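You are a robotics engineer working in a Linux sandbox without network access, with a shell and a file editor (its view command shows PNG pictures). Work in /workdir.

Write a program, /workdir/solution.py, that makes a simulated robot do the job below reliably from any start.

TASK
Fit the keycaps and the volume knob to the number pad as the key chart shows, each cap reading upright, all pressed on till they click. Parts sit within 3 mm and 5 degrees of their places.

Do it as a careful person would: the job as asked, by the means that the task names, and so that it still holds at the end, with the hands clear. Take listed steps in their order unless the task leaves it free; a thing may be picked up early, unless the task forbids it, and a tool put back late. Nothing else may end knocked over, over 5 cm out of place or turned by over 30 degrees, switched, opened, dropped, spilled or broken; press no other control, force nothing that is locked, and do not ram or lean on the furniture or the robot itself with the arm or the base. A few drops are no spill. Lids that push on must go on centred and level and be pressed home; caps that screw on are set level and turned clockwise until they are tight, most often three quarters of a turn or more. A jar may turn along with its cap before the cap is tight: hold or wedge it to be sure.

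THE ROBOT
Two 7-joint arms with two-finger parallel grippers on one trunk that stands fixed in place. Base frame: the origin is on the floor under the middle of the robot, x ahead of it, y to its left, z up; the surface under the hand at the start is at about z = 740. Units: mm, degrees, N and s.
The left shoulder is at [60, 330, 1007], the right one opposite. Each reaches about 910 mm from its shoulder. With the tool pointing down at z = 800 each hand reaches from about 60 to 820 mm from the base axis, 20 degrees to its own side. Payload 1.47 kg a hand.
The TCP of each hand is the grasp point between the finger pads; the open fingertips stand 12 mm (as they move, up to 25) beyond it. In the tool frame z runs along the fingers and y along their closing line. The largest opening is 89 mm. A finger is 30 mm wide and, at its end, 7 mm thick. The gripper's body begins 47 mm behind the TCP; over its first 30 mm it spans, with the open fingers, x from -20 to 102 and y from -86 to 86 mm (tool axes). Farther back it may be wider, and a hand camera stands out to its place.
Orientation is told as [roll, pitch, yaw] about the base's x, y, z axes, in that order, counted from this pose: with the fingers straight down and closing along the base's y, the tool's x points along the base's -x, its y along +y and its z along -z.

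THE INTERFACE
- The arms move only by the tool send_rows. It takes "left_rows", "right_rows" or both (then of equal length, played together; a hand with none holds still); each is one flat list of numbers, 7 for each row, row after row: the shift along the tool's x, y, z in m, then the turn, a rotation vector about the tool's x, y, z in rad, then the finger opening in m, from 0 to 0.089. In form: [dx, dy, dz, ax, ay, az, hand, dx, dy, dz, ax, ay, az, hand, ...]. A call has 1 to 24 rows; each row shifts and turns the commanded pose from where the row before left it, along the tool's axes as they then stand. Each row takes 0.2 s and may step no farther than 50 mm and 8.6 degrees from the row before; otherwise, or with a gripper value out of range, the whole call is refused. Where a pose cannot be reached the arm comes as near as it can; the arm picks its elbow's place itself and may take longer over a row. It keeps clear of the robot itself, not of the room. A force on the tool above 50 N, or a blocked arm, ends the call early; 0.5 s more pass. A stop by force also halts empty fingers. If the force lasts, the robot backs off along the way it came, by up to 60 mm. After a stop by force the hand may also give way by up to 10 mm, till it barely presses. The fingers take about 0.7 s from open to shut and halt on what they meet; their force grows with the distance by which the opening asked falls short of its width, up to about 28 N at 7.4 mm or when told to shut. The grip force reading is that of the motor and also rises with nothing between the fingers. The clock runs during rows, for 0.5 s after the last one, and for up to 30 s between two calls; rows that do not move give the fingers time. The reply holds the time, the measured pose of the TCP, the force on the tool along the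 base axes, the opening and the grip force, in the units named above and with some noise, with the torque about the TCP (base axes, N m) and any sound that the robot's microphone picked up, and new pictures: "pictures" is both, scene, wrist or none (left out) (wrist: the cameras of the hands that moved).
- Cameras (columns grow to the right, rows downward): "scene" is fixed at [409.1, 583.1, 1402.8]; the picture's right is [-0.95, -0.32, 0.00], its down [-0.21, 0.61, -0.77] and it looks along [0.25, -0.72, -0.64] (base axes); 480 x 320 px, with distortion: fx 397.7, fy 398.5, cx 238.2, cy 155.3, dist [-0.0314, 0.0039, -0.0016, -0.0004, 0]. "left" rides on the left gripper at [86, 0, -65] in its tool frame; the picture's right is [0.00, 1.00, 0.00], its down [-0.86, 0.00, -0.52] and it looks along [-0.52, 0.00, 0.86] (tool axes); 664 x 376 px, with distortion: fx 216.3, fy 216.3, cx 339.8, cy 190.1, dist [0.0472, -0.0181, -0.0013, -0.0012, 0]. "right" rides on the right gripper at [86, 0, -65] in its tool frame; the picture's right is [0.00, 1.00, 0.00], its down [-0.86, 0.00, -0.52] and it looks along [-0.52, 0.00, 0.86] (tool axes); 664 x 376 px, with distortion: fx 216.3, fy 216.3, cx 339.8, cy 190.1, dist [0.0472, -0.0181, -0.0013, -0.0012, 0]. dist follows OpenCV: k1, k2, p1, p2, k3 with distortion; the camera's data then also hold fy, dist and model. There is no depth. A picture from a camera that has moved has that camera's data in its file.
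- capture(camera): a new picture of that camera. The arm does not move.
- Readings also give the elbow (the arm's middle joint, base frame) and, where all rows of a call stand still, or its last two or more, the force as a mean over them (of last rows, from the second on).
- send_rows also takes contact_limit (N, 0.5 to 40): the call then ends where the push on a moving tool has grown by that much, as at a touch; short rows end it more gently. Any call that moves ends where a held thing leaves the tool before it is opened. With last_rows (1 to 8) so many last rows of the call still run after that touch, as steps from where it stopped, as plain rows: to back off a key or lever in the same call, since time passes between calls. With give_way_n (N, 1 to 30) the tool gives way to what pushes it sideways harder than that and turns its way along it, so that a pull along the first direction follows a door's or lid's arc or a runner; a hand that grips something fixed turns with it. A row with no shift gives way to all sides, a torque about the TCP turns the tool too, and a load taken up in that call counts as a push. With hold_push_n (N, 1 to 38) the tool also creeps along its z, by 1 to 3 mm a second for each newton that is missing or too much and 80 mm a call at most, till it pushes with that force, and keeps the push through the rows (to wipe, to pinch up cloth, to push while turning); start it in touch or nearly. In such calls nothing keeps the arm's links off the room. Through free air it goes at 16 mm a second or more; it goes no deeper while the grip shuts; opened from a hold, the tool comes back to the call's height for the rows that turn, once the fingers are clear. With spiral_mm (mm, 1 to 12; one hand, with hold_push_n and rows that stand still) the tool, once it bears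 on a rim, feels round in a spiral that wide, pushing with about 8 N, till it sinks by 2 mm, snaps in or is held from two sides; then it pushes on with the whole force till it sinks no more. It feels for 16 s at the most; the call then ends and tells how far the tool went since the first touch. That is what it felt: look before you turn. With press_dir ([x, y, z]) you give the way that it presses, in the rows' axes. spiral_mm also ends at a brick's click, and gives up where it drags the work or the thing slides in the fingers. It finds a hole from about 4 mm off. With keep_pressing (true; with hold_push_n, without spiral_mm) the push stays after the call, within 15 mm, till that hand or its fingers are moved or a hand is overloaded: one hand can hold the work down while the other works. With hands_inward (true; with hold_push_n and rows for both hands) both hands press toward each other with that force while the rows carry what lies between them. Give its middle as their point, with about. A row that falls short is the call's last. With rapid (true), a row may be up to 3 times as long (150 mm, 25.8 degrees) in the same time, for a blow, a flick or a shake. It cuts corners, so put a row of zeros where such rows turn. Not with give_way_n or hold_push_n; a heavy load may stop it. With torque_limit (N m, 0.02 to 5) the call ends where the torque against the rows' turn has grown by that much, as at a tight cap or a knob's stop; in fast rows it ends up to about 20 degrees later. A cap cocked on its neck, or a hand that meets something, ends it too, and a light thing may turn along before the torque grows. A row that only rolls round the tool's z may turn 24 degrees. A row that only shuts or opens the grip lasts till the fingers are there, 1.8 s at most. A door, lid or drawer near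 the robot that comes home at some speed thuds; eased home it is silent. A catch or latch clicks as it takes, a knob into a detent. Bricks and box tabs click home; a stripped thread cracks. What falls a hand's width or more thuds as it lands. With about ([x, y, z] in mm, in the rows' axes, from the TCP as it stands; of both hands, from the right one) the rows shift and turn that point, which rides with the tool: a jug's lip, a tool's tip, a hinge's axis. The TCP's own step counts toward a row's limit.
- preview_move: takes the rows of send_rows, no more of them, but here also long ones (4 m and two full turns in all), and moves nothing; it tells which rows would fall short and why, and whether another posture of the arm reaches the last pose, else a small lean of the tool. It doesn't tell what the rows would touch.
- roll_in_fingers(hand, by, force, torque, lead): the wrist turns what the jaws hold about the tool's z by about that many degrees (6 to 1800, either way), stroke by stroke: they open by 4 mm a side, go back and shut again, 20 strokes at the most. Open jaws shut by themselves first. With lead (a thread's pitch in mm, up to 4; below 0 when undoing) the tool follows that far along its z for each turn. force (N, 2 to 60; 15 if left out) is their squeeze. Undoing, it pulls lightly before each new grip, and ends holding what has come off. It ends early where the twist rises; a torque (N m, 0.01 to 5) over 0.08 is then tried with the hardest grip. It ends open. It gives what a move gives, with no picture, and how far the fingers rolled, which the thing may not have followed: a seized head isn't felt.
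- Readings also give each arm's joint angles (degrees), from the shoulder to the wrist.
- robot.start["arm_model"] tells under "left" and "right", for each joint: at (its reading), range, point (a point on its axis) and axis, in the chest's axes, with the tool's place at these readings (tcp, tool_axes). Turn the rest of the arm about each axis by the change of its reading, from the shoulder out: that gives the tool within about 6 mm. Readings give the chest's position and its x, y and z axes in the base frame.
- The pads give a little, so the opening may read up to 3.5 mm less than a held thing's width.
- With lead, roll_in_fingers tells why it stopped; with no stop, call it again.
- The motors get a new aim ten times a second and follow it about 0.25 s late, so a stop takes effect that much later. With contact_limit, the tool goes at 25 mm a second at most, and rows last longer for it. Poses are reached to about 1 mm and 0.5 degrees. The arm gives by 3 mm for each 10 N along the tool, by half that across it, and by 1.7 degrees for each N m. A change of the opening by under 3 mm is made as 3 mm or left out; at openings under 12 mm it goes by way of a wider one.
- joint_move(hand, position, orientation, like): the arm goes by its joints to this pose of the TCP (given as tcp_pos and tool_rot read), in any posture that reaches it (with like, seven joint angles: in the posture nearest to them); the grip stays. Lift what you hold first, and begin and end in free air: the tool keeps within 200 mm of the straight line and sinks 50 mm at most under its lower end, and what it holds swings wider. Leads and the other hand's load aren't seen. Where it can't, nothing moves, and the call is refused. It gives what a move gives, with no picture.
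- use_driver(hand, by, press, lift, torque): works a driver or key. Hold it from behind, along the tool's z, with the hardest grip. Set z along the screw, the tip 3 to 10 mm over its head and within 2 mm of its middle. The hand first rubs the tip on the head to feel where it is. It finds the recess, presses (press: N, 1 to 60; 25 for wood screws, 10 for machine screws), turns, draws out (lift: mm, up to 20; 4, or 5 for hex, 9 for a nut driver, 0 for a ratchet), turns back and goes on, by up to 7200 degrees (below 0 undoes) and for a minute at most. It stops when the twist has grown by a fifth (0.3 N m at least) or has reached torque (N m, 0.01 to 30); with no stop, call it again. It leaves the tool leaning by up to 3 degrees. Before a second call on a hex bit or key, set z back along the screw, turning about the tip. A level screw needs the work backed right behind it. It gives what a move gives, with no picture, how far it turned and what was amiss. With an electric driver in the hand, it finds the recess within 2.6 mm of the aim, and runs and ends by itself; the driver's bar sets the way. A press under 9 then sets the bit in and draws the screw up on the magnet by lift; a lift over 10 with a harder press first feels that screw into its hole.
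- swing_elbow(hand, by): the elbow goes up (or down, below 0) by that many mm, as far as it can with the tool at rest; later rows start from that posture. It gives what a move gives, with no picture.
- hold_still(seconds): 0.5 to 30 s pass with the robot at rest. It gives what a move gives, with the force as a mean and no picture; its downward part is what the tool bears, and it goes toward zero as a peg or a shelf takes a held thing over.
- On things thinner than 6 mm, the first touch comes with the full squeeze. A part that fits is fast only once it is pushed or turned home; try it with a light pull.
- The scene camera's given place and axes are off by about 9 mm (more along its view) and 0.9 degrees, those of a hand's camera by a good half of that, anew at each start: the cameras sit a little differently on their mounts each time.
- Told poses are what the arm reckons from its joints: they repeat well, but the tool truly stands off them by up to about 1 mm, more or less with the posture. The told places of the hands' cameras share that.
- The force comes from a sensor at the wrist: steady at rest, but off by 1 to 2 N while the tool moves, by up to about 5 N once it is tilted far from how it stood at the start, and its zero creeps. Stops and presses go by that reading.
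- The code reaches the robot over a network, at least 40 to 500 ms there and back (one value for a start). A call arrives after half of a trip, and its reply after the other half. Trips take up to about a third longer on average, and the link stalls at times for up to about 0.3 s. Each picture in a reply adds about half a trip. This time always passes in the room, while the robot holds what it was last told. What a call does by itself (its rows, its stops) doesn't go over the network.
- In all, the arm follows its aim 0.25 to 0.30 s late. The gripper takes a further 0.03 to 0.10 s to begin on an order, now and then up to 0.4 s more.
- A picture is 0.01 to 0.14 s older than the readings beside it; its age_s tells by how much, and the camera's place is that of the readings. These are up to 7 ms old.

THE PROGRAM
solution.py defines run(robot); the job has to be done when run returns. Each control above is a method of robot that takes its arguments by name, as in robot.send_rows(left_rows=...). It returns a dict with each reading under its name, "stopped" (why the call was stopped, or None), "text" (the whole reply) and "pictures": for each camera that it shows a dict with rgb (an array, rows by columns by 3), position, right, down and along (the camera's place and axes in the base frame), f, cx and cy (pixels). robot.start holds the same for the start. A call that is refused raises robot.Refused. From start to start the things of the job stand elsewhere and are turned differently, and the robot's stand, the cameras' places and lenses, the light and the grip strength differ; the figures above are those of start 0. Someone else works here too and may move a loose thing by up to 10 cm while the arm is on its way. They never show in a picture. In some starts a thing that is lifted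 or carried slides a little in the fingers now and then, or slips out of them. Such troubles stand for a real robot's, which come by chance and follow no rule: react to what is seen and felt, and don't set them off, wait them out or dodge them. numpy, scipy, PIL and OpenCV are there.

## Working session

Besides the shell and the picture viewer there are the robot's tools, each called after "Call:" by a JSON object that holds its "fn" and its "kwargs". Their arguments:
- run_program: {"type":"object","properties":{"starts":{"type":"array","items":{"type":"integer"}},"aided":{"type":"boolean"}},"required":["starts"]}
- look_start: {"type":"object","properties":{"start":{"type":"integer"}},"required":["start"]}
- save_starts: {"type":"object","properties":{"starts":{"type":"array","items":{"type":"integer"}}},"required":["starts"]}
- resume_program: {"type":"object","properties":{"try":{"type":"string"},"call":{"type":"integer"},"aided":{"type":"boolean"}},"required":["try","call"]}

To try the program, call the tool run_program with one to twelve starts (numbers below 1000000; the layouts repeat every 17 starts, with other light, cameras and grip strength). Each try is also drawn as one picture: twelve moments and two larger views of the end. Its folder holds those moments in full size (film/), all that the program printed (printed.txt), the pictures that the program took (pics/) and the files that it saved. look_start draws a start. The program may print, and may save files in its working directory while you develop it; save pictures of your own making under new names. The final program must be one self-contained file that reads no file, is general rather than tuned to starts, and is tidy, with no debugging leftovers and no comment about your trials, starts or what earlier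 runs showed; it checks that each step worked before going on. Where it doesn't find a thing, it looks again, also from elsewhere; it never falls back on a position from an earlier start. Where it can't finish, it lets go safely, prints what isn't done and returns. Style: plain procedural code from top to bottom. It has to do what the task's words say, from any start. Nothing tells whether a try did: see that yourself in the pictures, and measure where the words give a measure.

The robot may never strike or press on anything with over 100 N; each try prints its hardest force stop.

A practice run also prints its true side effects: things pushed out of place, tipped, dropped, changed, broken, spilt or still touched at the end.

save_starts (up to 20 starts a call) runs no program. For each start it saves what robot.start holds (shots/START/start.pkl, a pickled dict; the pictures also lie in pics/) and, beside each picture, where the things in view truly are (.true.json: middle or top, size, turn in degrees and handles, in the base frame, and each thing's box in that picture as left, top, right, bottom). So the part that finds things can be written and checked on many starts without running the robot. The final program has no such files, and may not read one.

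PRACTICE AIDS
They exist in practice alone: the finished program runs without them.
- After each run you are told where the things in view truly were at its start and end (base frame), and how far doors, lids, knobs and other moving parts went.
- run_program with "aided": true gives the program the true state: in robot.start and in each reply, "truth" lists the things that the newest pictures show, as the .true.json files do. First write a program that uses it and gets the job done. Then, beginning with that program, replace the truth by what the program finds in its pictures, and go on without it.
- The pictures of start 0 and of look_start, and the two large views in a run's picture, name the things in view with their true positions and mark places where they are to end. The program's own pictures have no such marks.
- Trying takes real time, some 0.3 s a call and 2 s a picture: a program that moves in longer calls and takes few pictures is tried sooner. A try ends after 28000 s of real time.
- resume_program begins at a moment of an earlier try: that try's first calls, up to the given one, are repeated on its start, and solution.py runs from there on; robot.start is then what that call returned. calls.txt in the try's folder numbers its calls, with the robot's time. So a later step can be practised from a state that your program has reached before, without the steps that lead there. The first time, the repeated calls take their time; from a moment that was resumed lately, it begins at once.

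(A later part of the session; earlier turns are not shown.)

View /workdir/v/a.png

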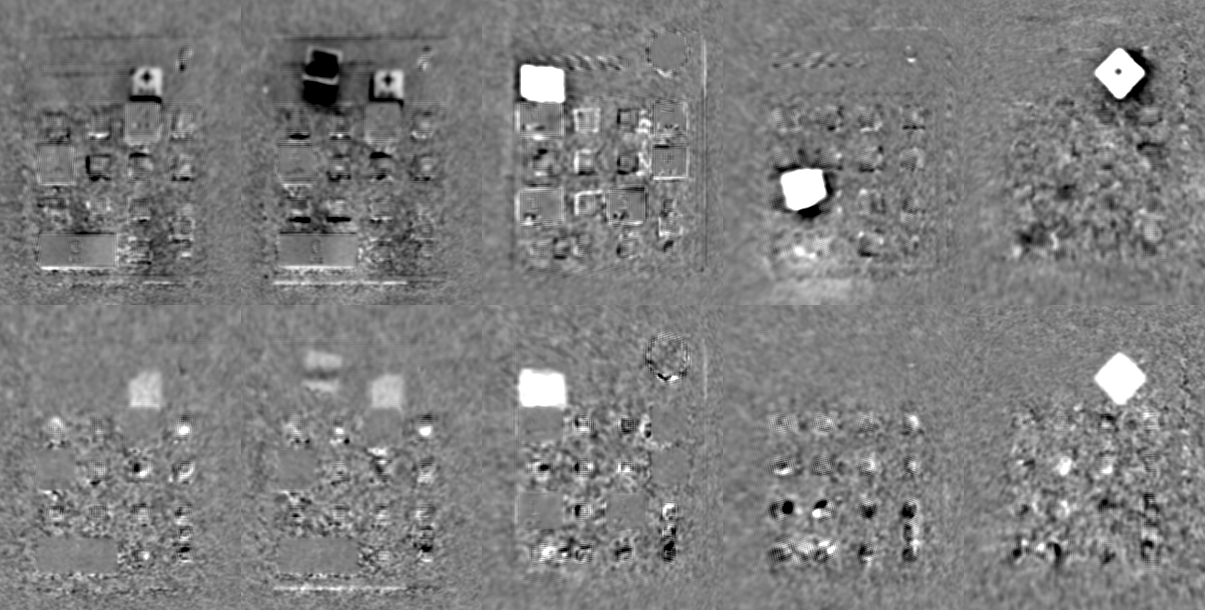

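```bash
cd /workdir && ./build.sh && wc -l solution.py && awk 'length>120' solution.py | head && python -c "import ast;ast.parse(open('solution.py').read())" && cat src/a_head.py src/b_motion.py
```

```text
1317 lines
1316 solution.py
"""Fit the keycaps and the volume knob to the number pad. Lengths are in mm, angles in degrees, forces in N."""
import base64
import zlib
from collections import Counter
from itertools import product
from types import SimpleNamespace

import cv2
import numpy as np
from scipy import ndimage
from scipy.optimize import least_squares
from scipy.spatial.transform import Rotation

# The key chart: where each part belongs, from the pad's middle (x to the right, y toward the pad's label).
PLACES = {
    "7": (-33, 17), "8": (-11, 17), "9": (11, 17), "-": (33, 17),
    "4": (-33, -5), "5": (-11, -5), "6": (11, -5), "+": (33, -5),
    "1": (-33, -27), "2": (-11, -27), "3": (11, -27), "Enter": (33, -38),
    "0": (-22, -49), "Del": (11, -49), "knob": (33, 50),
}
CAPS = [name for name in PLACES if name != "knob"]
SIZES = {name: (17, 17, 12) for name in CAPS} | {"0": (39, 17, 12), "Enter": (17, 39, 12), "knob": (20, 20, 15)}
PAD_SIZE = (102, 132, 15)

# Heights over the table: a red stem's middle and its top, a dropped part on the pad, the top of a fitted part.
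STEM_HEIGHT, STEM_TOP, STRAY_HEIGHT, HOME_HEIGHT = 23.5, 25.3, 28.0, 30.8

# What the caps' legends (in the order of CAPS) and the pad's label look like: one grey strip, 27 pixels high.
SCALE = 2.0
STRIP = np.frombuffer(zlib.decompress(base64.b64decode("""
@SHEET@
""")), np.uint8).reshape(27, -1).astype(np.float32)
LABEL = STRIP[:, 27 * len(CAPS):]
PATTERNS = {name: STRIP[:, 27 * i:27 * i + 27] for i, name in enumerate(CAPS)}
PATTERNS |= {"label": LABEL, "label start": LABEL[:, 4:57], "label end": LABEL[:, 64:117]}
LABEL_PLACES = {"label": (-16, 48), "label start": (-31, 48), "label end": (-1, 48)}

# The robot. HULL holds spheres (x, y, z, radius) round the hand, in the tool's frame.
SIDES = {"left": 1.0, "right": -1.0}
UP = np.array([0.0, 0.0, 1.0])
TOOL_DOWN = np.diag([-1.0, 1.0, -1.0])
CAMERA = np.array([86.0, 0.0, -65.0])
CLEAR_ROWS = 210
FINGER_LENGTH, FINGER_HALF_WIDTH, FINGER_THICKNESS = 25.0, 15.0, 7.0
HULL = np.array([[86, 0, -65, 36], [0, 50, -65, 42], [0, -50, -65, 42], [0, 0, -150, 66], [0, 0, -250, 90]]
                + [[x, y, 25, 2] for x in (-15, 15) for y in (-20, 20)], float)
MAX_STRETCH = 636.0
LEANS = (0, -12, 12, -18, 18, -24, -30, -38, -46)
GRIP_DEPTH = 4.0
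TRAVEL_HEIGHT, STRAY_CLEARANCE = 52.0, 66.0
ROLL_FROM, ROLL = 18, 72
CALIBRATION_VIEWS = ((60, 55, 4, 0), (130, 52, 30, 0), (190, 85, 17, 0.35), (250, 52, 12, -0.35), (310, 75, 27, 0))
MIDDLE = np.array([470.0, 0.0])

# The map of the table: square cells, rows along x and columns along y.
CELL = 2.0
XS, YS = np.arange(200, 1000, CELL), np.arange(-600, 600, CELL)
CELLS = np.stack(np.meshgrid(XS, YS, indexing="ij"), -1)

# All that is known of the robot and the room.
W = SimpleNamespace()


# ---------------------------------------------------------------- geometry

def wrap(angle):
    return (angle + 180.0) % 360.0 - 180.0


def turn_z(angle):
    c, s = np.cos(np.radians(angle)), np.sin(np.radians(angle))
    return np.array([[c, -s, 0], [s, c, 0], [0, 0, 1]])


def yaw_of(axes):
    return np.degrees(np.arctan2(-axes[0, 1], axes[1, 1]))


def apart(a, b):
    return np.hypot(a[0] - b[0], a[1] - b[1])


def over_table(point, height):
    return np.array([point[0], point[1], W.table + height])


def on_pad(place, height):
    return over_table(W.pad[:2] + turn_z(W.pad[2])[:2, :2] @ place, height)


def home_of(name):
    return on_pad(PLACES[name], HOME_HEIGHT)


def box_corners(top, yaw, size):
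    corners = np.array([[x, y, z] for x in (-0.5, 0.5) for y in (-0.5, 0.5) for z in (-1, 0)])
    return top + (corners * size) @ turn_z(yaw).T


def tool_axes(yaw, lean=0.0):
    """The tool pointing down, leant about its closing line (below 0: toward its camera) and turned about z."""
    c, s = np.cos(np.radians(lean)), np.sin(np.radians(lean))
    return turn_z(yaw) @ np.array([[c, 0, -s], [0, 1, 0], [s, 0, c]]) @ TOOL_DOWN


def finger_drop(axes):
    """How far the lowest corner of the fingers lies under the TCP."""
    return FINGER_HALF_WIDTH * abs(axes[2, 0]) - FINGER_LENGTH * axes[2, 2]


def tcp_for(top, yaw, lean, depth=GRIP_DEPTH, overlap=6.0):
    """The TCP at which the fingertips (of a leant tool, their low corners) reach that deep beside a part's top."""
    side = np.sign(lean)
    corner = top - depth * UP + side * min(overlap, 140 / max(abs(lean), 1)) * tool_axes(yaw)[:, 0]
    return corner - tool_axes(yaw, lean) @ [side * FINGER_HALF_WIDTH, 0, FINGER_LENGTH]


def at_height(tcp, yaw, lean, height=TRAVEL_HEIGHT):
    """The TCP above the given one at which the fingertips are that high over the table."""
    return over_table(tcp, height + finger_drop(tool_axes(yaw, lean)))


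# ---------------------------------------------------------------- reach

def bearing(hand, tcp, axes):
    """The direction from the shoulder to the wrist."""
    way = tcp - 247.0 * axes[:, 2] - W.shoulder[hand]
    return np.degrees(np.arctan2(way[1], way[0]))


def stretch(hand, tcp, axes):
    """How far the upper arm and the forearm have to span."""
    flange = tcp - 247.0 * axes[:, 2]
    back = W.shoulder[hand] - flange
    back -= (back @ axes[:, 2]) * axes[:, 2]
    return np.linalg.norm(flange + 76.0 * back / np.linalg.norm(back) - W.shoulder[hand])


def chart_gap(tcp, axes):
    """The room between the hand and the charts, which lean back from their foot."""
    centres = tcp + HULL[:, :3] @ axes.T
    ahead = 0.89 * (W.chart_foot + 0.5 * (centres[:, 2:] - W.table) - centres[:, :1])
    return np.min(np.hypot(np.maximum(ahead, 0), YS - centres[:, 1:2]) - HULL[:, 3:])


def off_charts(tcp, axes):
    while chart_gap(tcp, axes) < 0:
        tcp = tcp - [2, 0, 0]
    return tcp


def pose_at(hand, angles):
    """The TCP and the tool's axes at these joint angles."""
    model = W.robot.start["arm_model"][hand]
    tcp, axes = np.array(model["tcp"]), np.array(model["tool_axes"]).T
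    for i in reversed(range(7)):
        turn = Rotation.from_rotvec(np.radians(angles[i] - model["at"][i]) * np.array(model["axis"][i])).as_matrix()
        tcp, axes = turn @ (tcp - model["point"][i]) + model["point"][i], turn @ axes
    return tcp + W.robot.start["chest position"], axes


def reachable(hand, tcp, yaw, lean):
    axes = tool_axes(yaw, lean)
    wrist_can_roll = abs(wrap(yaw - bearing(hand, tcp, axes))) > 8
    return wrist_can_roll and stretch(hand, tcp, axes) < MAX_STRETCH and chart_gap(tcp, axes) > 0


def can_work(hand, top, yaw, lean):
    tcp = tcp_for(top, yaw, lean)
    return reachable(hand, tcp, yaw, lean) and reachable(hand, at_height(tcp, yaw, lean), yaw, lean)


# ---------------------------------------------------------------- motion

def measured(hand):
    turn = Rotation.from_euler("xyz", W.reading[hand + "_tool_rot"], degrees=True)
    return np.array(W.reading[hand + "_tcp_pos"], float), turn.as_matrix() @ TOOL_DOWN


def joints(hand):
    return np.array(W.reading[hand + "_joint angles"], float)


def force(hand):
    return np.array(W.reading[hand + "_contact_force"], float)


def adopt_pose(hand):
    tcp, axes = W.aim[hand] = measured(hand)
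    yaw = yaw_of(axes)
    W.facing[hand] = (yaw, np.degrees(np.arcsin(axes[:, 2] @ turn_z(yaw)[:, 0])))


def rows_along(hand, poses, split=True):
    tcp, axes = W.aim[hand]
    rows = []
    for next_tcp, next_axes in poses:
        turn = Rotation.from_matrix(axes.T @ next_axes).as_rotvec()
        length = max(np.linalg.norm(next_tcp - tcp) / 48, np.degrees(np.linalg.norm(turn)) / 8.4)
        count = int(length) + 1 if split else 1
        for _ in range(count):
            rows += [*(axes.T @ (next_tcp - tcp) / count / 1000), *(turn / count), W.opening[hand] / 1000]
            axes = axes @ Rotation.from_rotvec(turn / count).as_matrix()
        tcp, axes = next_tcp, next_axes
    return [float(value) for value in rows]


def send(hand, poses, **options):
    """Move through the poses. Return False if a touch that was asked for ended the move; raise at other stops."""
    rows, start = rows_along(hand, poses), W.aim[hand][0]
    for first in range(0, len(rows), 7 * 24):
        W.reading = W.robot.send_rows(**{hand + "_rows": rows[first:first + 7 * 24]}, pictures="none", **options)
        text, stopped = W.reading["text"], W.reading["stopped"]
        W.clicked |= "snap" in text
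        if stopped and "contact_limit" in options and "left the tool" not in text and "out of reach" not in text:
            way = poses[-1][0] - start
            W.aim[hand] = (start + way * ((measured(hand)[0] - start) @ way) / (way @ way), poses[-1][1])
            return False
        if stopped or "out of reach" in text:
            adopt_pose(hand)
            raise RuntimeError(f"the {hand} hand was stopped: {stopped or 'out of reach'}")
    W.aim[hand] = poses[-1]
    return True


def straight(hand, tcp, step, rest=0, **options):
    start, axes = W.aim[hand][0], tool_axes(*W.facing[hand])
    count = int(np.linalg.norm(tcp - start) / step) + 1
    poses = [(start + (tcp - start) * i / count, axes) for i in range(1, count + 1)]
    return send(hand, poses + poses[-1:] * rest, **options)


def grip(hand, opening):
    W.opening[hand] = opening
    send(hand, [W.aim[hand]] * 3)
    return W.reading[hand + "_grip_width"]


def lift(hand, height=TRAVEL_HEIGHT):
    tcp = at_height(W.aim[hand][0], *W.facing[hand], height)
    if tcp[2] > W.aim[hand][0][2] + 2:
        straight(hand, tcp, 10)


def route(hand, tcp, turn, lean):
    """Poses along a straight line, eased at its ends and drawn in where the charts or the arm's reach demand it."""
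    start, (first_yaw, first_lean) = W.aim[hand][0], W.facing[hand]
    count = int(1.4 * max(np.linalg.norm(tcp - start) / 45, np.hypot(turn, lean - first_lean) / 8)) + 2
    poses = []
    for i in range(1, count + 1):
        share = (1 - np.cos(np.pi * i / count)) / 4 + i / count / 2
        at = start + (tcp - start) * share
        axes = tool_axes(first_yaw + turn * share, first_lean + (lean - first_lean) * share)
        if i < count:
            at = off_charts(at, axes)
            inward = (W.shoulder[hand] - at) * [1, 1, 0]
            at = at + inward / np.linalg.norm(inward) * max(0.0, stretch(hand, at, axes) - MAX_STRETCH)
        poses.append((at, axes))
    return poses


def glide(hand, tcp, yaw, lean):
    """Go to a pose by rows, turning whichever way the wrist can. Return False if there is no such way."""
    swing = wrap(bearing(hand, tcp, tool_axes(yaw, lean)) - bearing(hand, *W.aim[hand]))
    options = []
    for turn in wrap(yaw - W.facing[hand][0]) + np.array([0, -360, 360]):
        roll = abs(joints(hand)[6] + SIDES[hand] * (turn - swing))
        if abs(turn) < 370 and roll < 215:
            options.append((abs(turn) + 20 * max(0, roll - 175), turn))
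    for _, turn in sorted(options):
        poses = route(hand, tcp, turn, lean)
        samples = [poses[i] for i in np.unique(np.linspace(0, len(poses) - 1, 20).round().astype(int))]
        if "short" not in W.robot.preview_move(**{hand + "_rows": rows_along(hand, samples, split=False)})["text"]:
            send(hand, poses + poses[-1:] * 2)
            true_tcp, true_axes = measured(hand)
            drift = Rotation.from_matrix(poses[-1][1].T @ true_axes).as_rotvec()
            W.aim[hand] = ((tcp + true_tcp) / 2, poses[-1][1] @ Rotation.from_rotvec(0.4 * drift).as_matrix())
            W.facing[hand] = (yaw, lean)
            return True
    return False


def go_by_joints(hand, tcp, axes, like):
    orientation = Rotation.from_matrix(axes @ TOOL_DOWN).as_euler("xyz", degrees=True)
    W.reading = W.robot.joint_move(hand=hand, position=tcp.tolist(), orientation=orientation.tolist(),
                                   like=like.tolist())
    adopt_pose(hand)


def straighten_arm(hand, tcp, yaw):
    """Go into the plain posture, elbow up and pointing toward a pose; in stages if the wrist is bent backward."""
    here = W.aim[hand][0]
    glide(hand, np.array([min(here[0], 620.0), here[1], max(here[2], W.table + 160)]), *W.facing[hand])
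    way = bearing(hand, tcp, tool_axes(yaw))
    at = over_table(W.shoulder[hand] + turn_z(way) @ [540, 0, 0], 170)
    roll = np.clip((yaw - way) % 360, 30, 330)
    span, upper_arm, forearm = stretch(hand, at, tool_axes(yaw)), 298.0, 351.0
    rise = np.degrees(np.arcsin((at[2] + 247.0 - W.shoulder[hand][2]) / span))
    shoulder = 80 - rise - np.degrees(np.arccos((upper_arm ** 2 + span ** 2 - forearm ** 2) / (2 * upper_arm * span)))
    elbow = 203 - np.degrees(np.arccos((upper_arm ** 2 + forearm ** 2 - span ** 2) / (2 * upper_arm * forearm)))
    plain = np.array([-SIDES[hand] * way, shoulder, 0, elbow, 0, 180 - shoulder - elbow, SIDES[hand] * (roll - 180)])
    if joints(hand)[5] < 0:
        for angles in np.linspace(joints(hand), plain, 5)[1:-1]:
            stage, axes = pose_at(hand, angles)
            go_by_joints(hand, off_charts(np.r_[stage[:2], max(stage[2], at[2])], axes), axes, angles)
    go_by_joints(hand, at, tool_axes(way + roll), plain)


def travel(hand, tcp, yaw, lean=0.0, opening=None):
    """Rise clear of the table's things and go to a pose above them."""
    lift(hand)
    if opening is not None:
        W.opening[hand] = opening
    elbow_out = abs(joints(hand)[2]) > 65 and stretch(hand, tcp, tool_axes(yaw, lean)) > 450
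    wrist_flipped = joints(hand)[5] < 0 and abs(joints(hand)[4]) > 90
    if ((elbow_out or wrist_flipped) and not W.held) or not glide(hand, tcp, yaw, lean):
        straighten_arm(hand, tcp, yaw)
        if not glide(hand, tcp, yaw, lean):
            raise RuntimeError(f"the {hand} hand finds no way to {tcp.round()}")


def park(hand):
    lift(hand, 70)
    travel(hand, over_table((450, SIDES[hand] * 520), 210), SIDES[hand] * 90)
```

```bash
cd /workdir && cat src/c_vision.py
```

```text
# ---------------------------------------------------------------- pictures

def mounted(picture, mount):
    """The camera of a picture, corrected by how it sits on its mount (a shift and a turn in its own axes)."""
    told = np.array([picture["right"], picture["down"], picture["along"]]).T
    return SimpleNamespace(
        picture=picture, at=picture["position"] + told @ mount[:3],
        axes=told @ Rotation.from_rotvec(np.radians(mount[3:])).as_matrix(), dist=np.array(picture["dist"], float),
        lens=np.array([[picture["f"], 0, picture["cx"]], [0, picture["fy"], picture["cy"]], [0, 0, 1]]))


def project(view, points):
    local = (np.asarray(points, float) - view.at) @ view.axes
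    depth = np.maximum(local[..., 2], 0.3 * np.linalg.norm(local, axis=-1))
    x, y = local[..., 0] / depth, local[..., 1] / depth
    k1, k2, p1, p2, k3 = view.dist
    r2 = np.minimum(x * x + y * y, 3.6)
    gain = 1 + r2 * (k1 + r2 * (k2 + r2 * k3))
    bent = np.stack([x * gain + 2 * p1 * x * y + p2 * (r2 + 2 * x * x),
                     y * gain + p1 * (r2 + 2 * y * y) + 2 * p2 * x * y], -1)
    return bent * view.lens.diagonal()[:2] + view.lens[:2, 2]


def slide_to(view, points, z):
    """The points moved along their lines of sight to the height z."""
    rays = np.asarray(points, float) - view.at
    return view.at + rays * (z - view.at[2]) / rays[..., 2:]


def cast(view, pixels, z):
    flat = cv2.undistortPoints(np.reshape(pixels, (-1, 1, 2)).astype(float), view.lens, view.dist)[:, 0]
    return slide_to(view, view.at + np.c_[flat, np.ones(len(flat))] @ view.axes.T, z)


def framed(view, pixels, margin, last_row=None):
    rows, columns = view.grey.shape
    return np.all((pixels > margin) & (pixels < np.array([columns, last_row or rows]) - margin), axis=-1)


def sample(image, pixels):
    return cv2.remap(image, pixels.astype(np.float32), None, cv2.INTER_CUBIC, borderMode=cv2.BORDER_REPLICATE)


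def grid(centre, axes, half, scale=SCALE):
    across, down = (np.arange(-round(h * scale), round(h * scale) + 1) / scale for h in half)
    return centre + across[None, :, None] * axes[:, 0] - down[:, None, None] * axes[:, 1]


def tints(picture):
    """Blueness, greenness and lightness of each pixel, as logarithms so that shadows change only the last."""
    red, green, blue = np.moveaxis(np.log(cv2.GaussianBlur(picture["rgb"].astype(np.float32), (0, 0), 0.8) + 4), 2, 0)
    return np.dstack([blue - red, green - (red + blue) / 2, (red + green + blue) / 3])


def unlike_table(tint):
    return (tint[..., 0] < -0.14) | (tint[..., 1] > 0.09)


def develop(hand, picture):
    """A view: the camera, the picture in grey, its tints against the table's, and the map cells that it shows."""
    view = mounted(picture, W.mount[hand])
    view.grey, view.tint = picture["rgb"].astype(np.float32).mean(axis=2), tints(picture)
    spread = view.tint[:CLEAR_ROWS:3, ::3].reshape(-1, 3)
    unlike = np.abs(spread[:, 0] - W.table_blue[hand])
    view.tint -= np.median(spread[unlike <= max(0.1, np.percentile(unlike, 2))], axis=0)
    pixels = project(view, np.dstack([CELLS, np.full(CELLS.shape[:2], W.table + 6)]))
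    steep = np.linalg.norm(CELLS - view.at[:2], axis=-1) < 1.4 * (view.at[2] - W.table)
    view.seen = steep & framed(view, pixels, 2, CLEAR_ROWS)
    tint = sample(view.tint, pixels)
    view.filled = view.seen & unlike_table(tint)
    view.white = view.filled & (tint[..., 2] > -0.15) & (tint[..., 1] < 0.02)
    return view


# ---------------------------------------------------------------- legends

def half_size(pattern):
    return (np.array(pattern.shape[::-1]) - 1) / 2 / SCALE


def settle(view, name, top, axes):
    """Shift, turn and scale a pattern till it fits best, whatever the shading and the blur.

    The top stays at the given height; "rise" tells how much higher the pattern's size in the picture puts it.
    """
    pattern, level = PATTERNS[name], top[2]
    half = half_size(pattern)
    x, y, _ = np.moveaxis(grid(np.zeros(3), np.eye(3), half), 2, 0)
    soft = cv2.GaussianBlur(pattern, (0, 0), 0.7)
    dy, dx = np.gradient(soft, -1 / SCALE, 1 / SCALE)
    window = np.clip(0.3 + 0.5 * np.minimum(half[0] - abs(x), half[1] - abs(y)), 0, 1).ravel()
    terms = [soft, -dx, -dy, y * dx - x * dy, -x * dx - y * dy, pattern - soft, x ** 0, x, y, x * x, x * y, y * y]
    basis = np.dstack(terms).reshape(-1, len(terms)) * window[:, None]
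    solver, limits = np.linalg.pinv(basis), np.array([0.6, 0.6, 0.08, 0.02])
    for _ in range(8):
        patch = sample(view.grey, project(view, grid(top, axes, half))).ravel() * window
        weights = solver @ patch
        if weights[0] < 0.01 or not framed(view, project(view, top), 4):
            return SimpleNamespace(name=name, top=top, yaw=yaw_of(axes), rise=0.0, score=0.0)
        step = np.clip(weights[1:5] / weights[0], -limits, limits)
        top = view.at + (top + axes[:, :2] @ step[:2] - view.at) / (1 + step[3])
        axes = axes @ turn_z(np.degrees(step[2]))
    shading = basis[:, 6:] @ np.linalg.lstsq(basis[:, 6:], patch, rcond=None)[0]
    unexplained = np.sum((patch - basis @ weights) ** 2) / np.sum((patch - shading) ** 2)
    return SimpleNamespace(name=name, top=slide_to(view, top, level), yaw=yaw_of(axes), rise=top[2] - level,
                           score=np.sqrt(max(0.0, 1 - unexplained)))


def match(view, names, centre, reach, yaws, plane=np.eye(3), scale=SCALE):
    """The one of the named patterns (all of one size) that fits best within reach of the centre."""
    half = half_size(PATTERNS[names[0]])
    size = tuple(2 * round(h * scale) + 1 for h in half)
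    patterns = {name: cv2.resize(PATTERNS[name], size, interpolation=cv2.INTER_AREA) for name in names}
    guesses = []
    for yaw in yaws:
        axes = turn_z(yaw) @ plane
        pixels = project(view, grid(centre, axes, half + round(reach), scale))
        patch, inside = sample(view.grey, pixels), framed(view, pixels, 1)
        for name in names:
            scores = cv2.matchTemplate(patch, patterns[name], cv2.TM_CCOEFF_NORMED)
            rows, columns = scores.shape
            scores *= inside[size[1] // 2:, size[0] // 2:][:rows, :columns]
            _, score, _, (column, row) = cv2.minMaxLoc(scores)
            shift = np.array([column - columns // 2, rows // 2 - row, 0]) / scale
            guesses.append((score, name, centre + axes @ shift, axes))
    guesses.sort(key=lambda guess: -guess[0])
    return max((settle(view, *guess[1:]) for guess in guesses[:8]), key=lambda found: found.score)


def find_knob(view, top, reach):
    """The knob within reach of where its top is thought to be: a yellow patch of the knob's outline."""
    yellow = (view.tint[..., 0] < -0.65) & (view.tint[..., 1] > 0.06)
    count, labels, stats, centres = cv2.connectedComponentsWithStats(yellow.astype(np.uint8))
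    best = SimpleNamespace(name="knob", top=top, yaw=0.0, score=0.0)
    width, _, height = SIZES["knob"]
    for i in np.flatnonzero(stats[1:, cv2.CC_STAT_AREA] > 80) + 1:
        patch = ndimage.binary_fill_holes(labels == i)
        found = cast(view, centres[i], top[2] - height / 2)[0] + UP * height / 2
        if apart(found, top) < reach:
            rims = [found + turn_z(a) @ [width / 2, 0, z] for a in range(0, 360, 15) for z in (0, -height)]
            outline = np.zeros(patch.shape, np.uint8)
            cv2.fillConvexPoly(outline, cv2.convexHull(np.int32(16 * project(view, rims))), 1, shift=4)
            score = 2 * np.sum(patch & (outline > 0)) / (patch.sum() + outline.sum())
            if score > best.score:
                best = SimpleNamespace(name="knob", top=found, yaw=0.0, score=score)
    return best


def read_part(view, blob):
    """The upright part that a blob on the table is, or None."""
    reach = max(6.0, blob.length / 2 - 4)
    knob = find_knob(view, over_table(blob.centre, SIZES["knob"][2]), reach + 4)
    if knob.score > 0.8:
        return knob
    cap = match(view, CAPS, over_table(blob.centre, SIZES["7"][2]), reach, range(0, 360, 10))
    return cap if cap.score > 0.9 else None


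# ---------------------------------------------------------------- the table

def cells_under(points):
    """The map cells within the outline of some points."""
    corners = (np.asarray(points)[:, 1::-1] - [YS[0], XS[0]]) / CELL
    mask = np.zeros(CELLS.shape[:2], np.uint8)
    cv2.fillConvexPoly(mask, cv2.convexHull(np.int32(16 * corners)), 1, shift=4)
    return mask > 0


def cells_hidden(view, corners):
    return cells_under(slide_to(view, corners, W.table + 6))


def pad_cells(view):
    if W.pad is None:
        return np.zeros(CELLS.shape[:2], bool)
    corners = box_corners(on_pad((0, 0), PAD_SIZE[2]), W.pad[2], np.add(PAD_SIZE, (6, 6, 0)))
    for name in W.fitted | W.unpressed:
        corners = np.vstack([corners, box_corners(home_of(name), W.pad[2], np.add(SIZES[name], (4, 4, 0)))])
    return cells_hidden(view, corners)


def find_charts(views):
    """Trace the foot of the tall white boards that lean back at the far side of the table."""
    foot = np.full(len(YS), XS[-1])
    for view in views:
        filled = view.filled & ~pad_cells(view) & (CELLS[..., 0] > 620)
        white = ndimage.binary_opening(ndimage.binary_closing(view.white & filled, np.ones((5, 5))), np.ones((3, 3)))
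        labels, _ = ndimage.label(white)
        board = (np.bincount(labels.ravel()) * CELL ** 2 > 7000)[labels] & white
        board = ndimage.binary_dilation(board, iterations=45, mask=ndimage.binary_opening(filled, np.ones((3, 3))))
        foot = np.minimum(foot, np.where(board.any(axis=0), XS[board.argmax(axis=0)], XS[-1]))
    W.chart_foot = ndimage.grey_opening(ndimage.grey_closing(foot, 25), 25)


def find_blobs(view):
    """The things of about a part's size that a view shows whole on the table."""
    loose = view.filled & ~pad_cells(view) & (CELLS[..., 0] < W.chart_foot - 1)
    labels, count = ndimage.label(ndimage.binary_opening(loose, np.ones((3, 3))))
    areas = np.bincount(labels.ravel()) * CELL ** 2
    cut = np.unique(labels[~ndimage.binary_erosion(view.seen, iterations=2)])
    blobs = []
    for i in range(1, count + 1):
        if 120 < areas[i] < 2600 and i not in cut:
            cells = CELLS[labels == i]
            _, (length, width), yaw = cv2.minAreaRect(cells.astype(np.float32))
            blobs.append(SimpleNamespace(centre=cells.mean(axis=0), length=max(length, width) + CELL,
                                         width=min(length, width) + CELL, yaw=yaw + 90 * (width > length)))
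    return blobs


def drop_lead(place):
    W.leads = [lead for lead in W.leads if apart(lead, place) > 14]


def tick_off(place):
    drop_lead(place)
    W.visited.append(place)


def note_table(view):
    """Bring the map of free table and the list of leads (places where a part may lie) up to date."""
    W.free[view.seen] = ~view.filled[view.seen]
    view.blobs = find_blobs(view)
    for blob in view.blobs:
        if all(apart(blob.centre, spot) > 14 for spot in W.visited):
            drop_lead(blob.centre)
            W.leads.append(blob.centre)


# ---------------------------------------------------------------- the pad

def search_label(view, centre, reach):
    """The pad's label within reach of the centre, at any turn, and the pad's pose that follows from it."""
    label = match(view, ["label"], over_table(centre, PAD_SIZE[2]), reach, range(0, 360, 6), scale=1.0)
    middle = label.top[:2] - turn_z(label.yaw)[:2, :2] @ LABEL_PLACES["label"]
    return label.score, np.array([*middle, label.yaw])


def track_pad(view, marks_needed):
    """Refine the pad's pose by its label, the fitted caps (these are marks) and the bare red stems.

    The stems alone would also fit a pad that was shifted by a whole key, unless nearly all of them show.
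    """
    pairs = []
    marks = [(name, LABEL_PLACES[name], PAD_SIZE[2]) for name in ("label start", "label end")]
    marks += [(name, PLACES[name], HOME_HEIGHT) for name in CAPS if name in W.fitted]
    for name, place, height in marks:
        if framed(view, project(view, on_pad(place, height)), 10):
            found = match(view, [name], on_pad(place, height), 5, [W.pad[2]])
            if found.score > 0.88 and abs(wrap(found.yaw - W.pad[2])) < 7:
                pairs.append((*place, *found.top[:2], 2.0))
    red, green, blue = np.moveaxis(cv2.GaussianBlur(view.picture["rgb"].astype(np.float32), (0, 0), 0.7), 2, 0)
    _, _, stats, centres = cv2.connectedComponentsWithStats(np.uint8(red > 1.6 * np.maximum(green, blue) + 5))
    centres = centres[1:][(stats[1:, cv2.CC_STAT_AREA] > 8) & framed(view, centres[1:], 8)]
    stems = cast(view, centres, W.table + STEM_HEIGHT) if len(centres) else []
    for name in set(CAPS) - W.fitted - W.unpressed - {"0", "Enter"}:
        pairs += [(*PLACES[name], *stem[:2], 1.0) for stem in stems if apart(stem, home_of(name)) < 5]
    if len(pairs) < 2:
        return False
    places, seen, weights = np.hsplit(np.array(pairs), [2, 4])

    def misses(pose):
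        return pose[:2] + places @ turn_z(pose[2])[:2, :2].T - seen

    pose = least_squares(lambda pose: np.r_[(weights * misses(pose)).ravel(), (pose - W.pad) * [0.2, 0.2, 0.5]],
                         W.pad, loss="soft_l1", f_scale=0.6).x
    agreeing = weights[np.linalg.norm(misses(pose), axis=1) < 1.5]
    unmistakable = np.sum(agreeing > 1) >= marks_needed or len(agreeing) >= 10
    if not unmistakable or agreeing.sum() < max(4, 0.6 * weights.sum()):
        return False
    W.pad = pose
    return True


def outline(mask, points, near=None):
    """As a rectangle, the patch of a mask over a grid of points that is biggest, or nearest to a place; or None."""
    labels, count = ndimage.label(ndimage.binary_opening(mask, np.ones((5, 5))))
    patches = [points[labels == i][:, :2] for i in range(1, count + 1)]
    patches = [patch for patch in patches if len(patch) > 50 * SCALE ** 2]
    if not patches:
        return None
    patch = min(patches, key=lambda patch: -len(patch) if near is None else apart(patch.mean(axis=0), near))
    centre, (length, width), yaw = cv2.minAreaRect(patch.astype(np.float32))
    return SimpleNamespace(centre=np.array(centre), length=max(length, width), width=min(length, width),
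                           yaw=yaw + 90 * (width > length))


def find_stray(view, earlier):
    """The outline of what is new on the pad or close beside it since an earlier view from the same place, or None.

    A part is brighter in red than the pad and the table, while its shadow is darker.
    """
    reds, inside = [], True
    for each in (earlier, view):
        points = grid(over_table(each.pad, STRAY_HEIGHT), turn_z(each.pad[2]), (84, 99))
        pixels = project(each, points)
        tint = sample(each.tint, pixels)
        reds.append(tint[..., 2] - tint[..., 0] / 2)
        inside &= framed(each, pixels, 2, CLEAR_ROWS)
    new = (reds[1] > cv2.dilate(reds[0], np.ones((4, 4))) + 0.16) & (reds[1] > -0.5) & unlike_table(tint) & inside
    labels, _ = ndimage.label(ndimage.binary_fill_holes(ndimage.binary_closing(new, np.ones((7, 7)))))
    cut = labels[~ndimage.binary_erosion(inside, iterations=5)]
    return outline(~np.isin(labels, np.append(cut, 0)), points)


def fit_mount(hand, sightings):
    """Find how the camera sits on its mount from parts that it saw from several sides; tell whether that worked."""
    tracks, rows = [], []
    for view, part in sightings:
        middle = part.top - UP * (SIZES["knob"][2] / 2 if part.name == "knob" else 0)
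        same = [i for i, (name, at) in enumerate(tracks) if name == part.name and apart(at, middle) < 22]
        if not same:
            tracks.append((part.name, middle))
        rows.append((view.picture, same[0] if same else len(tracks) - 1, project(view, middle)))
    if not rows or np.bincount([track for _, track, _ in rows]).max() < 3:
        return False

    def misses(x):
        spots = np.c_[x[6:].reshape(-1, 2), [at[2] for _, at in tracks]]
        return np.ravel([project(mounted(picture, x[:6]), spots[track]) - pixel for picture, track, pixel in rows])

    first = np.r_[np.zeros(6), np.ravel([at[:2] for _, at in tracks])]
    x = least_squares(lambda x: np.r_[misses(x), x[:3] / 10, x[3:6]], first, loss="soft_l1", f_scale=0.7).x
    if np.percentile(np.abs(misses(x)), 80) > 2.0:
        return False
    W.mount[hand] = x[:6]
    return True
```

```bash
cd /workdir && sed -n 1,330p src/d_job.py
```

```text
# ---------------------------------------------------------------- looking

def capture(hand):
    return W.robot.capture(camera=hand)["pictures"][hand]


def look(hand):
    view = develop(hand, capture(hand))
    note_table(view)
    return view


def viewpoint(hand, point, height, yaw, tilt, side=0.0):
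    """The reachable pose nearest to the wanted one that has the point in clear view, or None.

    The line of sight is to stand at tilt to the fingers, and side (a tangent) to the picture's middle.
    """
    options = []
    for lean in (0, -15, -30):
        for turn in range(-180, 180, 15):
            axes = tool_axes(yaw + turn, lean)
            for angle in (tilt, 5, 30):
                sight = axes @ [-np.tan(np.radians(angle)), side, 1]
                tcp = point - axes @ CAMERA
                tcp = tcp + sight * (W.table + height + finger_drop(axes) - tcp[2]) / sight[2]
                cost = abs(turn) / 12 + abs(lean) / 2 + abs(angle - tilt) / 2
                options.append((cost, len(options), tcp, yaw + turn, lean))
    return next((option[2:] for option in sorted(options) if reachable(hand, *option[2:])), None)


def look_at(hand, point, height=TRAVEL_HEIGHT, yaw=None, tilt=15.0, side=0.0):
    pose = viewpoint(hand, point, height, W.facing[hand][0] if yaw is None else yaw, tilt, side)
    if pose is None:
        raise RuntimeError(f"the {hand} hand cannot look at {point.round()}")
    travel(hand, *pose)
    return look(hand)


def survey():
    """Sweep the table with both cameras for the pad, the charts and the parts; each time from another place."""
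    x = (590, 520, 630, 450)[W.tries["survey", len(W.fitted)] % 4]
    W.tries["survey", len(W.fitted)] += 1
    views = []
    for hand, side in SIDES.items():
        change_to(hand)
        pictures = []
        for y in (386, 226, 66):
            travel(hand, over_table((x, side * y), 190), side * 90)
            pictures.append(capture(hand))
        W.table_blue.setdefault(hand, np.percentile([tints(picture)[:CLEAR_ROWS, :, 0] for picture in pictures], 85))
        views += [develop(hand, picture) for picture in pictures]
    labels = [search_label(view, CELLS[view.seen].mean(axis=0), 230) for view in views]
    score, pad = max(labels, key=lambda label: label[0])
    if score > 0.85:
        W.pad = pad
    if W.pad is None:
        raise RuntimeError("the pad is not in view")
    W.pad_spotted, W.pad_known = True, False
    if not W.charts_traced:
        find_charts(views)
        W.charts_traced = True
    W.leads, W.visited = [], []
    for view in views:
        note_table(view)


def find_pad(hand):
    """Look at the whole pad; where it is not as thought, look round for it."""
    W.pad_known = False
    for height, turn in ((95, 0), (170, 0), (95, 60), (170, 150), (95, 90)):
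        view = look_at(hand, on_pad((0, 5), PAD_SIZE[2]), height, W.facing[hand][0] + turn, tilt=18)
        W.pad_known = height < 100 and track_pad(view, 1)
        if not W.pad_known:
            score, pad = search_label(view, W.pad, 180)
            if score > 0.87:
                near, W.pad = apart(pad, W.pad) < 30, pad
                W.pad_known = near and height < 100 and track_pad(view, 1)
        if W.pad_known:
            return
    W.leads, W.pad_spotted = [], False
    raise RuntimeError("the pad is not where it was")


def look_at_pad(hand, place, height, yaw=None):
    """Look at a place on the pad and bring the pad's pose up to date."""
    view = look_at(hand, on_pad(place, STRAY_HEIGHT), height, yaw, tilt=16)
    if not track_pad(view, 1):
        find_pad(hand)
        view = look_at(hand, on_pad(place, STRAY_HEIGHT), height, yaw, tilt=16)
        track_pad(view, 0)
    return view


def overview(hand, yaw):
    """Look at the pad from higher up, so that the table close round it shows as well."""
    view = look_at_pad(hand, (0, 0), 135, yaw)
    view.hand, view.yaw, view.pad = hand, W.facing[hand][0], W.pad
    return view


def look_from_above(hand, place):
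    """A view straight down on a place of the table, and the outline of what lies there."""
    view = look_at(hand, over_table(place, 6), 60, tilt=4)
    points = grid(over_table(place, 9), np.eye(3), (34, 34))
    cells = np.moveaxis(slide_to(view, points, W.table + 6)[..., :2] - CELLS[0, 0], 2, 0) / CELL
    beside_pad = ~ndimage.map_coordinates(pad_cells(view), cells, order=0)
    shape = outline(unlike_table(sample(view.tint, project(view, points))) & beside_pad, points, place)
    if shape is None:
        raise RuntimeError(f"there is nothing at {place.round()}")
    return view, shape


def free_spot(near, room=42.0):
    """The place nearest to the given one that has that much bare table all round."""
    clearance = ndimage.distance_transform_edt(W.free & (CELLS[..., 0] < W.chart_foot - 40)) * CELL
    cost = np.linalg.norm(CELLS - near[:2], axis=-1) + 50 * np.maximum(0, room - clearance)
    return CELLS.reshape(-1, 2)[cost.argmin()]


def mark_taken(spot):
    W.free[np.linalg.norm(CELLS - spot[:2], axis=-1) < 20] = False


# ---------------------------------------------------------------- getting a hand ready

def change_to(hand):
    if W.hand not in (None, hand):
        park(W.hand)
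    W.hand, W.table = hand, W.levels.get(hand, W.table)


def feel_table(hand):
    """Touch the bare table lightly to learn its height as this arm reckons it."""
    yaw = SIDES[hand] * 90
    spot = free_spot(np.array([520, SIDES[hand] * 130]))
    tcp = tcp_for(over_table(spot, 0), yaw, 0, depth=0)
    travel(hand, at_height(tcp, yaw, 0), yaw, opening=0.0)
    touched = not (straight(hand, tcp + UP * 9, 5, contact_limit=4)
                   and straight(hand, tcp - UP * 9, 1, contact_limit=2))
    level = measured(hand)[0][2] - FINGER_LENGTH
    lift(hand)
    if not touched or abs(level - W.table) > 8:
        mark_taken(spot)
        raise RuntimeError("the table's height is not as expected")
    W.table = W.levels[hand] = level


def calibrate(hand):
    """Look at some parts from all sides to learn how the camera sits on its mount."""
    if not W.leads:
        raise RuntimeError("there is no part to calibrate on")
    handy = sorted(W.leads, key=lambda lead: apart(lead, (500, SIDES[hand] * 160)))
    point = over_table(handy[W.tries[hand] % len(handy)], SIZES["7"][2])
    W.tries[hand] += 1
    way = bearing(hand, point, TOOL_DOWN)
    W.opening[hand] = 40.0
    sightings = []
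    for turn, height, tilt, side in CALIBRATION_VIEWS:
        view = look_at(hand, point, height, way + SIDES[hand] * turn, tilt, side)
        parts = [read_part(view, blob) for blob in view.blobs if apart(blob.centre, view.at) < 140]
        sightings += [(view, part) for part in parts if part]
    if not fit_mount(hand, sightings):
        raise RuntimeError(f"the {hand} camera could not be calibrated")
    W.calibrated.add(hand)


def use(hand):
    change_to(hand)
    if hand not in W.levels:
        feel_table(hand)
    if hand not in W.calibrated:
        calibrate(hand)


def best_hand(*points):
    """The hand that stretches least to reach all the points; the working hand stays on while it is about as good."""
    def cost(hand):
        spans = [apart(point, W.shoulder[hand]) for point in points]
        return max(*spans, 640) + 10 * max(0, spans[0] - 760) + 15 * (hand != W.hand)

    return min(SIDES, key=cost)


# ---------------------------------------------------------------- taking and putting down

def grip_width(name, turn):
    """A part's width between the fingers, with the tool turned by a number of right angles to it."""
    return SIZES[name][0] if name == "knob" else SIZES[name][1 - turn // 90 % 2] - 1.7


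def meeting_heights(points, top, yaw, lean, opening):
    """For each point, how high over the table the fingertips are when the open fingers come down on it."""
    side, slope = np.sign(lean) or 1, max(np.tan(np.radians(abs(lean))), 1e-3)
    corner = tcp_for(top, yaw, lean) + tool_axes(yaw, lean) @ [side * FINGER_HALF_WIDTH, 0, FINGER_LENGTH]
    inward, across = ((points - corner) @ tool_axes(yaw) * [-side, 1, 0]).T[:2]
    under = (abs(across) < opening / 2 + FINGER_THICKNESS + 1.5) & (inward < 2 * FINGER_HALF_WIDTH + 1.5)
    rise = np.maximum(0, np.maximum((inward - 1.5) * slope, (-inward - 1.5) / slope))
    return under * (points[:, 2] - W.table - rise)


def clutter_round(filled, view, top, yaw, size):
    """Points on the filled cells of the table's map near a part, without those that it hides itself in the view."""
    own = cells_hidden(view, box_corners(top, yaw, np.add(size, (5, 5, 0))))
    cells = CELLS[filled & ~own & (np.linalg.norm(CELLS - top[:2], axis=-1) < 50)]
    return np.c_[cells, np.full(len(cells), W.table + PAD_SIZE[2])]


def choose_grasp(part, view):
    """The best way to take a part, or None. A way that also serves to put it on its place is preferred."""
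    clutter = clutter_round(view.filled | pad_cells(view), view, part.top, part.yaw, SIZES[part.name])
    options = []
    for hand, turn, lean in product(SIDES, range(0, 360, 90), LEANS):
        width = grip_width(part.name, turn)
        serves = can_work(hand, home_of(part.name), W.pad[2] + turn, lean)
        for yaw in part.yaw + turn + np.arange(0, 360, 30 if part.name == "knob" else 360):
            if can_work(hand, part.top, yaw, lean):
                crowding = np.sum(meeting_heights(clutter, part.top, yaw, lean, width + 9) > 8)
                wrist = abs(wrap(yaw - W.facing[hand][0])) + abs(wrap(W.pad[2] + turn - yaw))
                cost = (abs(lean) + 3 * (lean > 0) + 2 * (hand != W.hand) + 5 * (width > 30) + 36 * (not serves)
                        + wrist / 200 + 2 * crowding + 8 * W.tries[part.name, hand, turn])
                options.append(SimpleNamespace(name=part.name, hand=hand, turn=turn, yaw=yaw, lean=lean, width=width,
                                               serves=serves, offset=np.zeros(3), cost=cost))
    return min(options, key=lambda grasp: grasp.cost, default=None)


def read_again(view, name, top, yaw, reach=6.0):
    """The part near where it is thought to be, if no other legend or turn of it fits as well; else None."""
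    if name == "knob":
        found = find_knob(view, top, reach + 2)
        found.yaw = yaw
        return found if found.score > 0.8 else None
    found = match(view, CAPS, top, reach, yaw + np.arange(0, 360, 90))
    return found if found.name == name and found.score > 0.87 and abs(wrap(found.yaw - yaw)) < 14 else None


def pick(grasp, part):
    """Look at a part once more from right above it, come down, shut the fingers on it and lift it."""
    hand, yaw, lean = grasp.hand, grasp.yaw, grasp.lean
    W.tries.update([(part.name, "pick"), (part.name, hand, grasp.turn)])
    use(hand)
    top = over_table(part.top, SIZES[part.name][2])
    travel(hand, at_height(tcp_for(top, yaw, lean), yaw, lean, SIZES[part.name][2] + 40), yaw, lean, grasp.width + 9)
    found = read_again(look(hand), part.name, top, part.yaw)
    if not found or abs(wrap(found.yaw - part.yaw)) > 7:
        raise RuntimeError(f"the {part.name} is no longer where it was")
    tcp = tcp_for(found.top, yaw, lean)
    straight(hand, tcp + UP * 22, 12)
    if not straight(hand, tcp, 4, rest=1, contact_limit=4):
        raise RuntimeError(f"the fingers met something on the way down to the {part.name}")
    width = grip(hand, 0.0)
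    if abs(width - grasp.width) > 2.5:
        grip(hand, max(width, grasp.width) + 9)
        raise RuntimeError(f"the fingers did not get a proper hold of the {part.name}")
    W.held, grasp.offset = grasp, seen_offset(grasp, develop(hand, capture(hand)))
    drop_lead(top)
    lift(hand)


def seen_offset(grasp, view):
    """How far the held part is seen from its place in the fingers, along level axes that turn with the tool."""
    yaw, lean = W.facing[grasp.hand]
    top = measured(grasp.hand)[0] - tcp_for(np.zeros(3), yaw, lean)
    if grasp.name == "knob":
        found = find_knob(view, top, 12)
    else:
        starts = top + np.arange(-5, 5.1, 1.25)[:, None] * turn_z(yaw)[:, 0]
        found = max((settle(view, grasp.name, start, turn_z(yaw - grasp.turn)) for start in starts),
                    key=lambda found: found.score)
    return turn_z(-yaw) @ (found.top - top) if found.score > 0.75 else grasp.offset


def holding():
    return W.held is not None and W.reading[W.hand + "_grip_width"] > 0.8


def check_hold(view):
    """The held part's offset in the fingers. A shift toward the camera may as well be a slide downward: that raises."""
    if abs(W.reading[W.hand + "_grip_width"] - W.held.width) > 2.5:
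        raise RuntimeError(f"the {W.held.name} has slipped")
    offset = seen_offset(W.held, view)
    if offset[0] < W.held.offset[0] - 1.3 or np.linalg.norm(offset) > 4:
        raise RuntimeError(f"the {W.held.name} has slid in the fingers")
    return offset


def let_go(hand):
    """Open the fingers a little; where something beside them hinders that, ease them up till they are free."""
    opening = W.reading[hand + "_grip_width"] + 6
    if grip(hand, opening) < opening - 2:
        straight(hand, W.aim[hand][0] + UP * 1.5, 0.5, rest=2)
    W.held = None
    lift(hand)


def set_down(near):
    """Lower the held part till it meets the bare table, and let go."""
    name, hand = W.held.name, W.hand
    first_yaw, lean = W.facing[hand]
    top = over_table(free_spot(near), SIZES[name][2])
    mark_taken(top)
    yaws = first_yaw + np.array(sorted(range(-180, 180, 10), key=abs))
    yaw = next((yaw for yaw in yaws if can_work(hand, top, yaw, lean)), None)
    if yaw is None:
        raise RuntimeError(f"the {name} cannot be put down at {top.round()}")
    tcp = tcp_for(top, yaw, lean)
    travel(hand, at_height(tcp, yaw, lean), yaw, lean)
    if straight(hand, at_height(tcp, yaw, lean, 20), 4, contact_limit=4):
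        straight(hand, at_height(tcp, yaw, lean, 1.5), 1.5, contact_limit=3)
    let_go(hand)
    W.leads.append(top[:2])


# ---------------------------------------------------------------- parts that have gone astray

def pad_points():
    """Points on top of the pad, its stems and the parts that are fitted."""
    boxes = [((0, 0), PAD_SIZE, PAD_SIZE[2]), ((0, -16), (72, 72), STEM_TOP), (PLACES["knob"], (6, 6), STEM_TOP)]
    boxes += [(PLACES[name], np.subtract(SIZES[name], 1), HOME_HEIGHT) for name in W.fitted]
    return np.vstack([grid(on_pad(place, height), turn_z(W.pad[2]), np.divide(size[:2], 2), 0.5).reshape(-1, 3)
                      for place, size, height in boxes])


def take_stray(name, shape, view, to_roll):
    """Take a part that lies anyhow, with the fingers as low as the things round it let them come."""
    top, known = over_table(shape.centre, SIZES[name][2]), pad_points()
    clutter = clutter_round(view.filled & ~pad_cells(view), view, top, shape.yaw, (shape.length, shape.width, 17))
    options = []
    for hand, turn, lean, room in product(SIDES, range(0, 360, 90), LEANS, (13, 6)):
        yaw, opening = shape.yaw + turn, (shape.length if turn % 180 else shape.width) + room
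```

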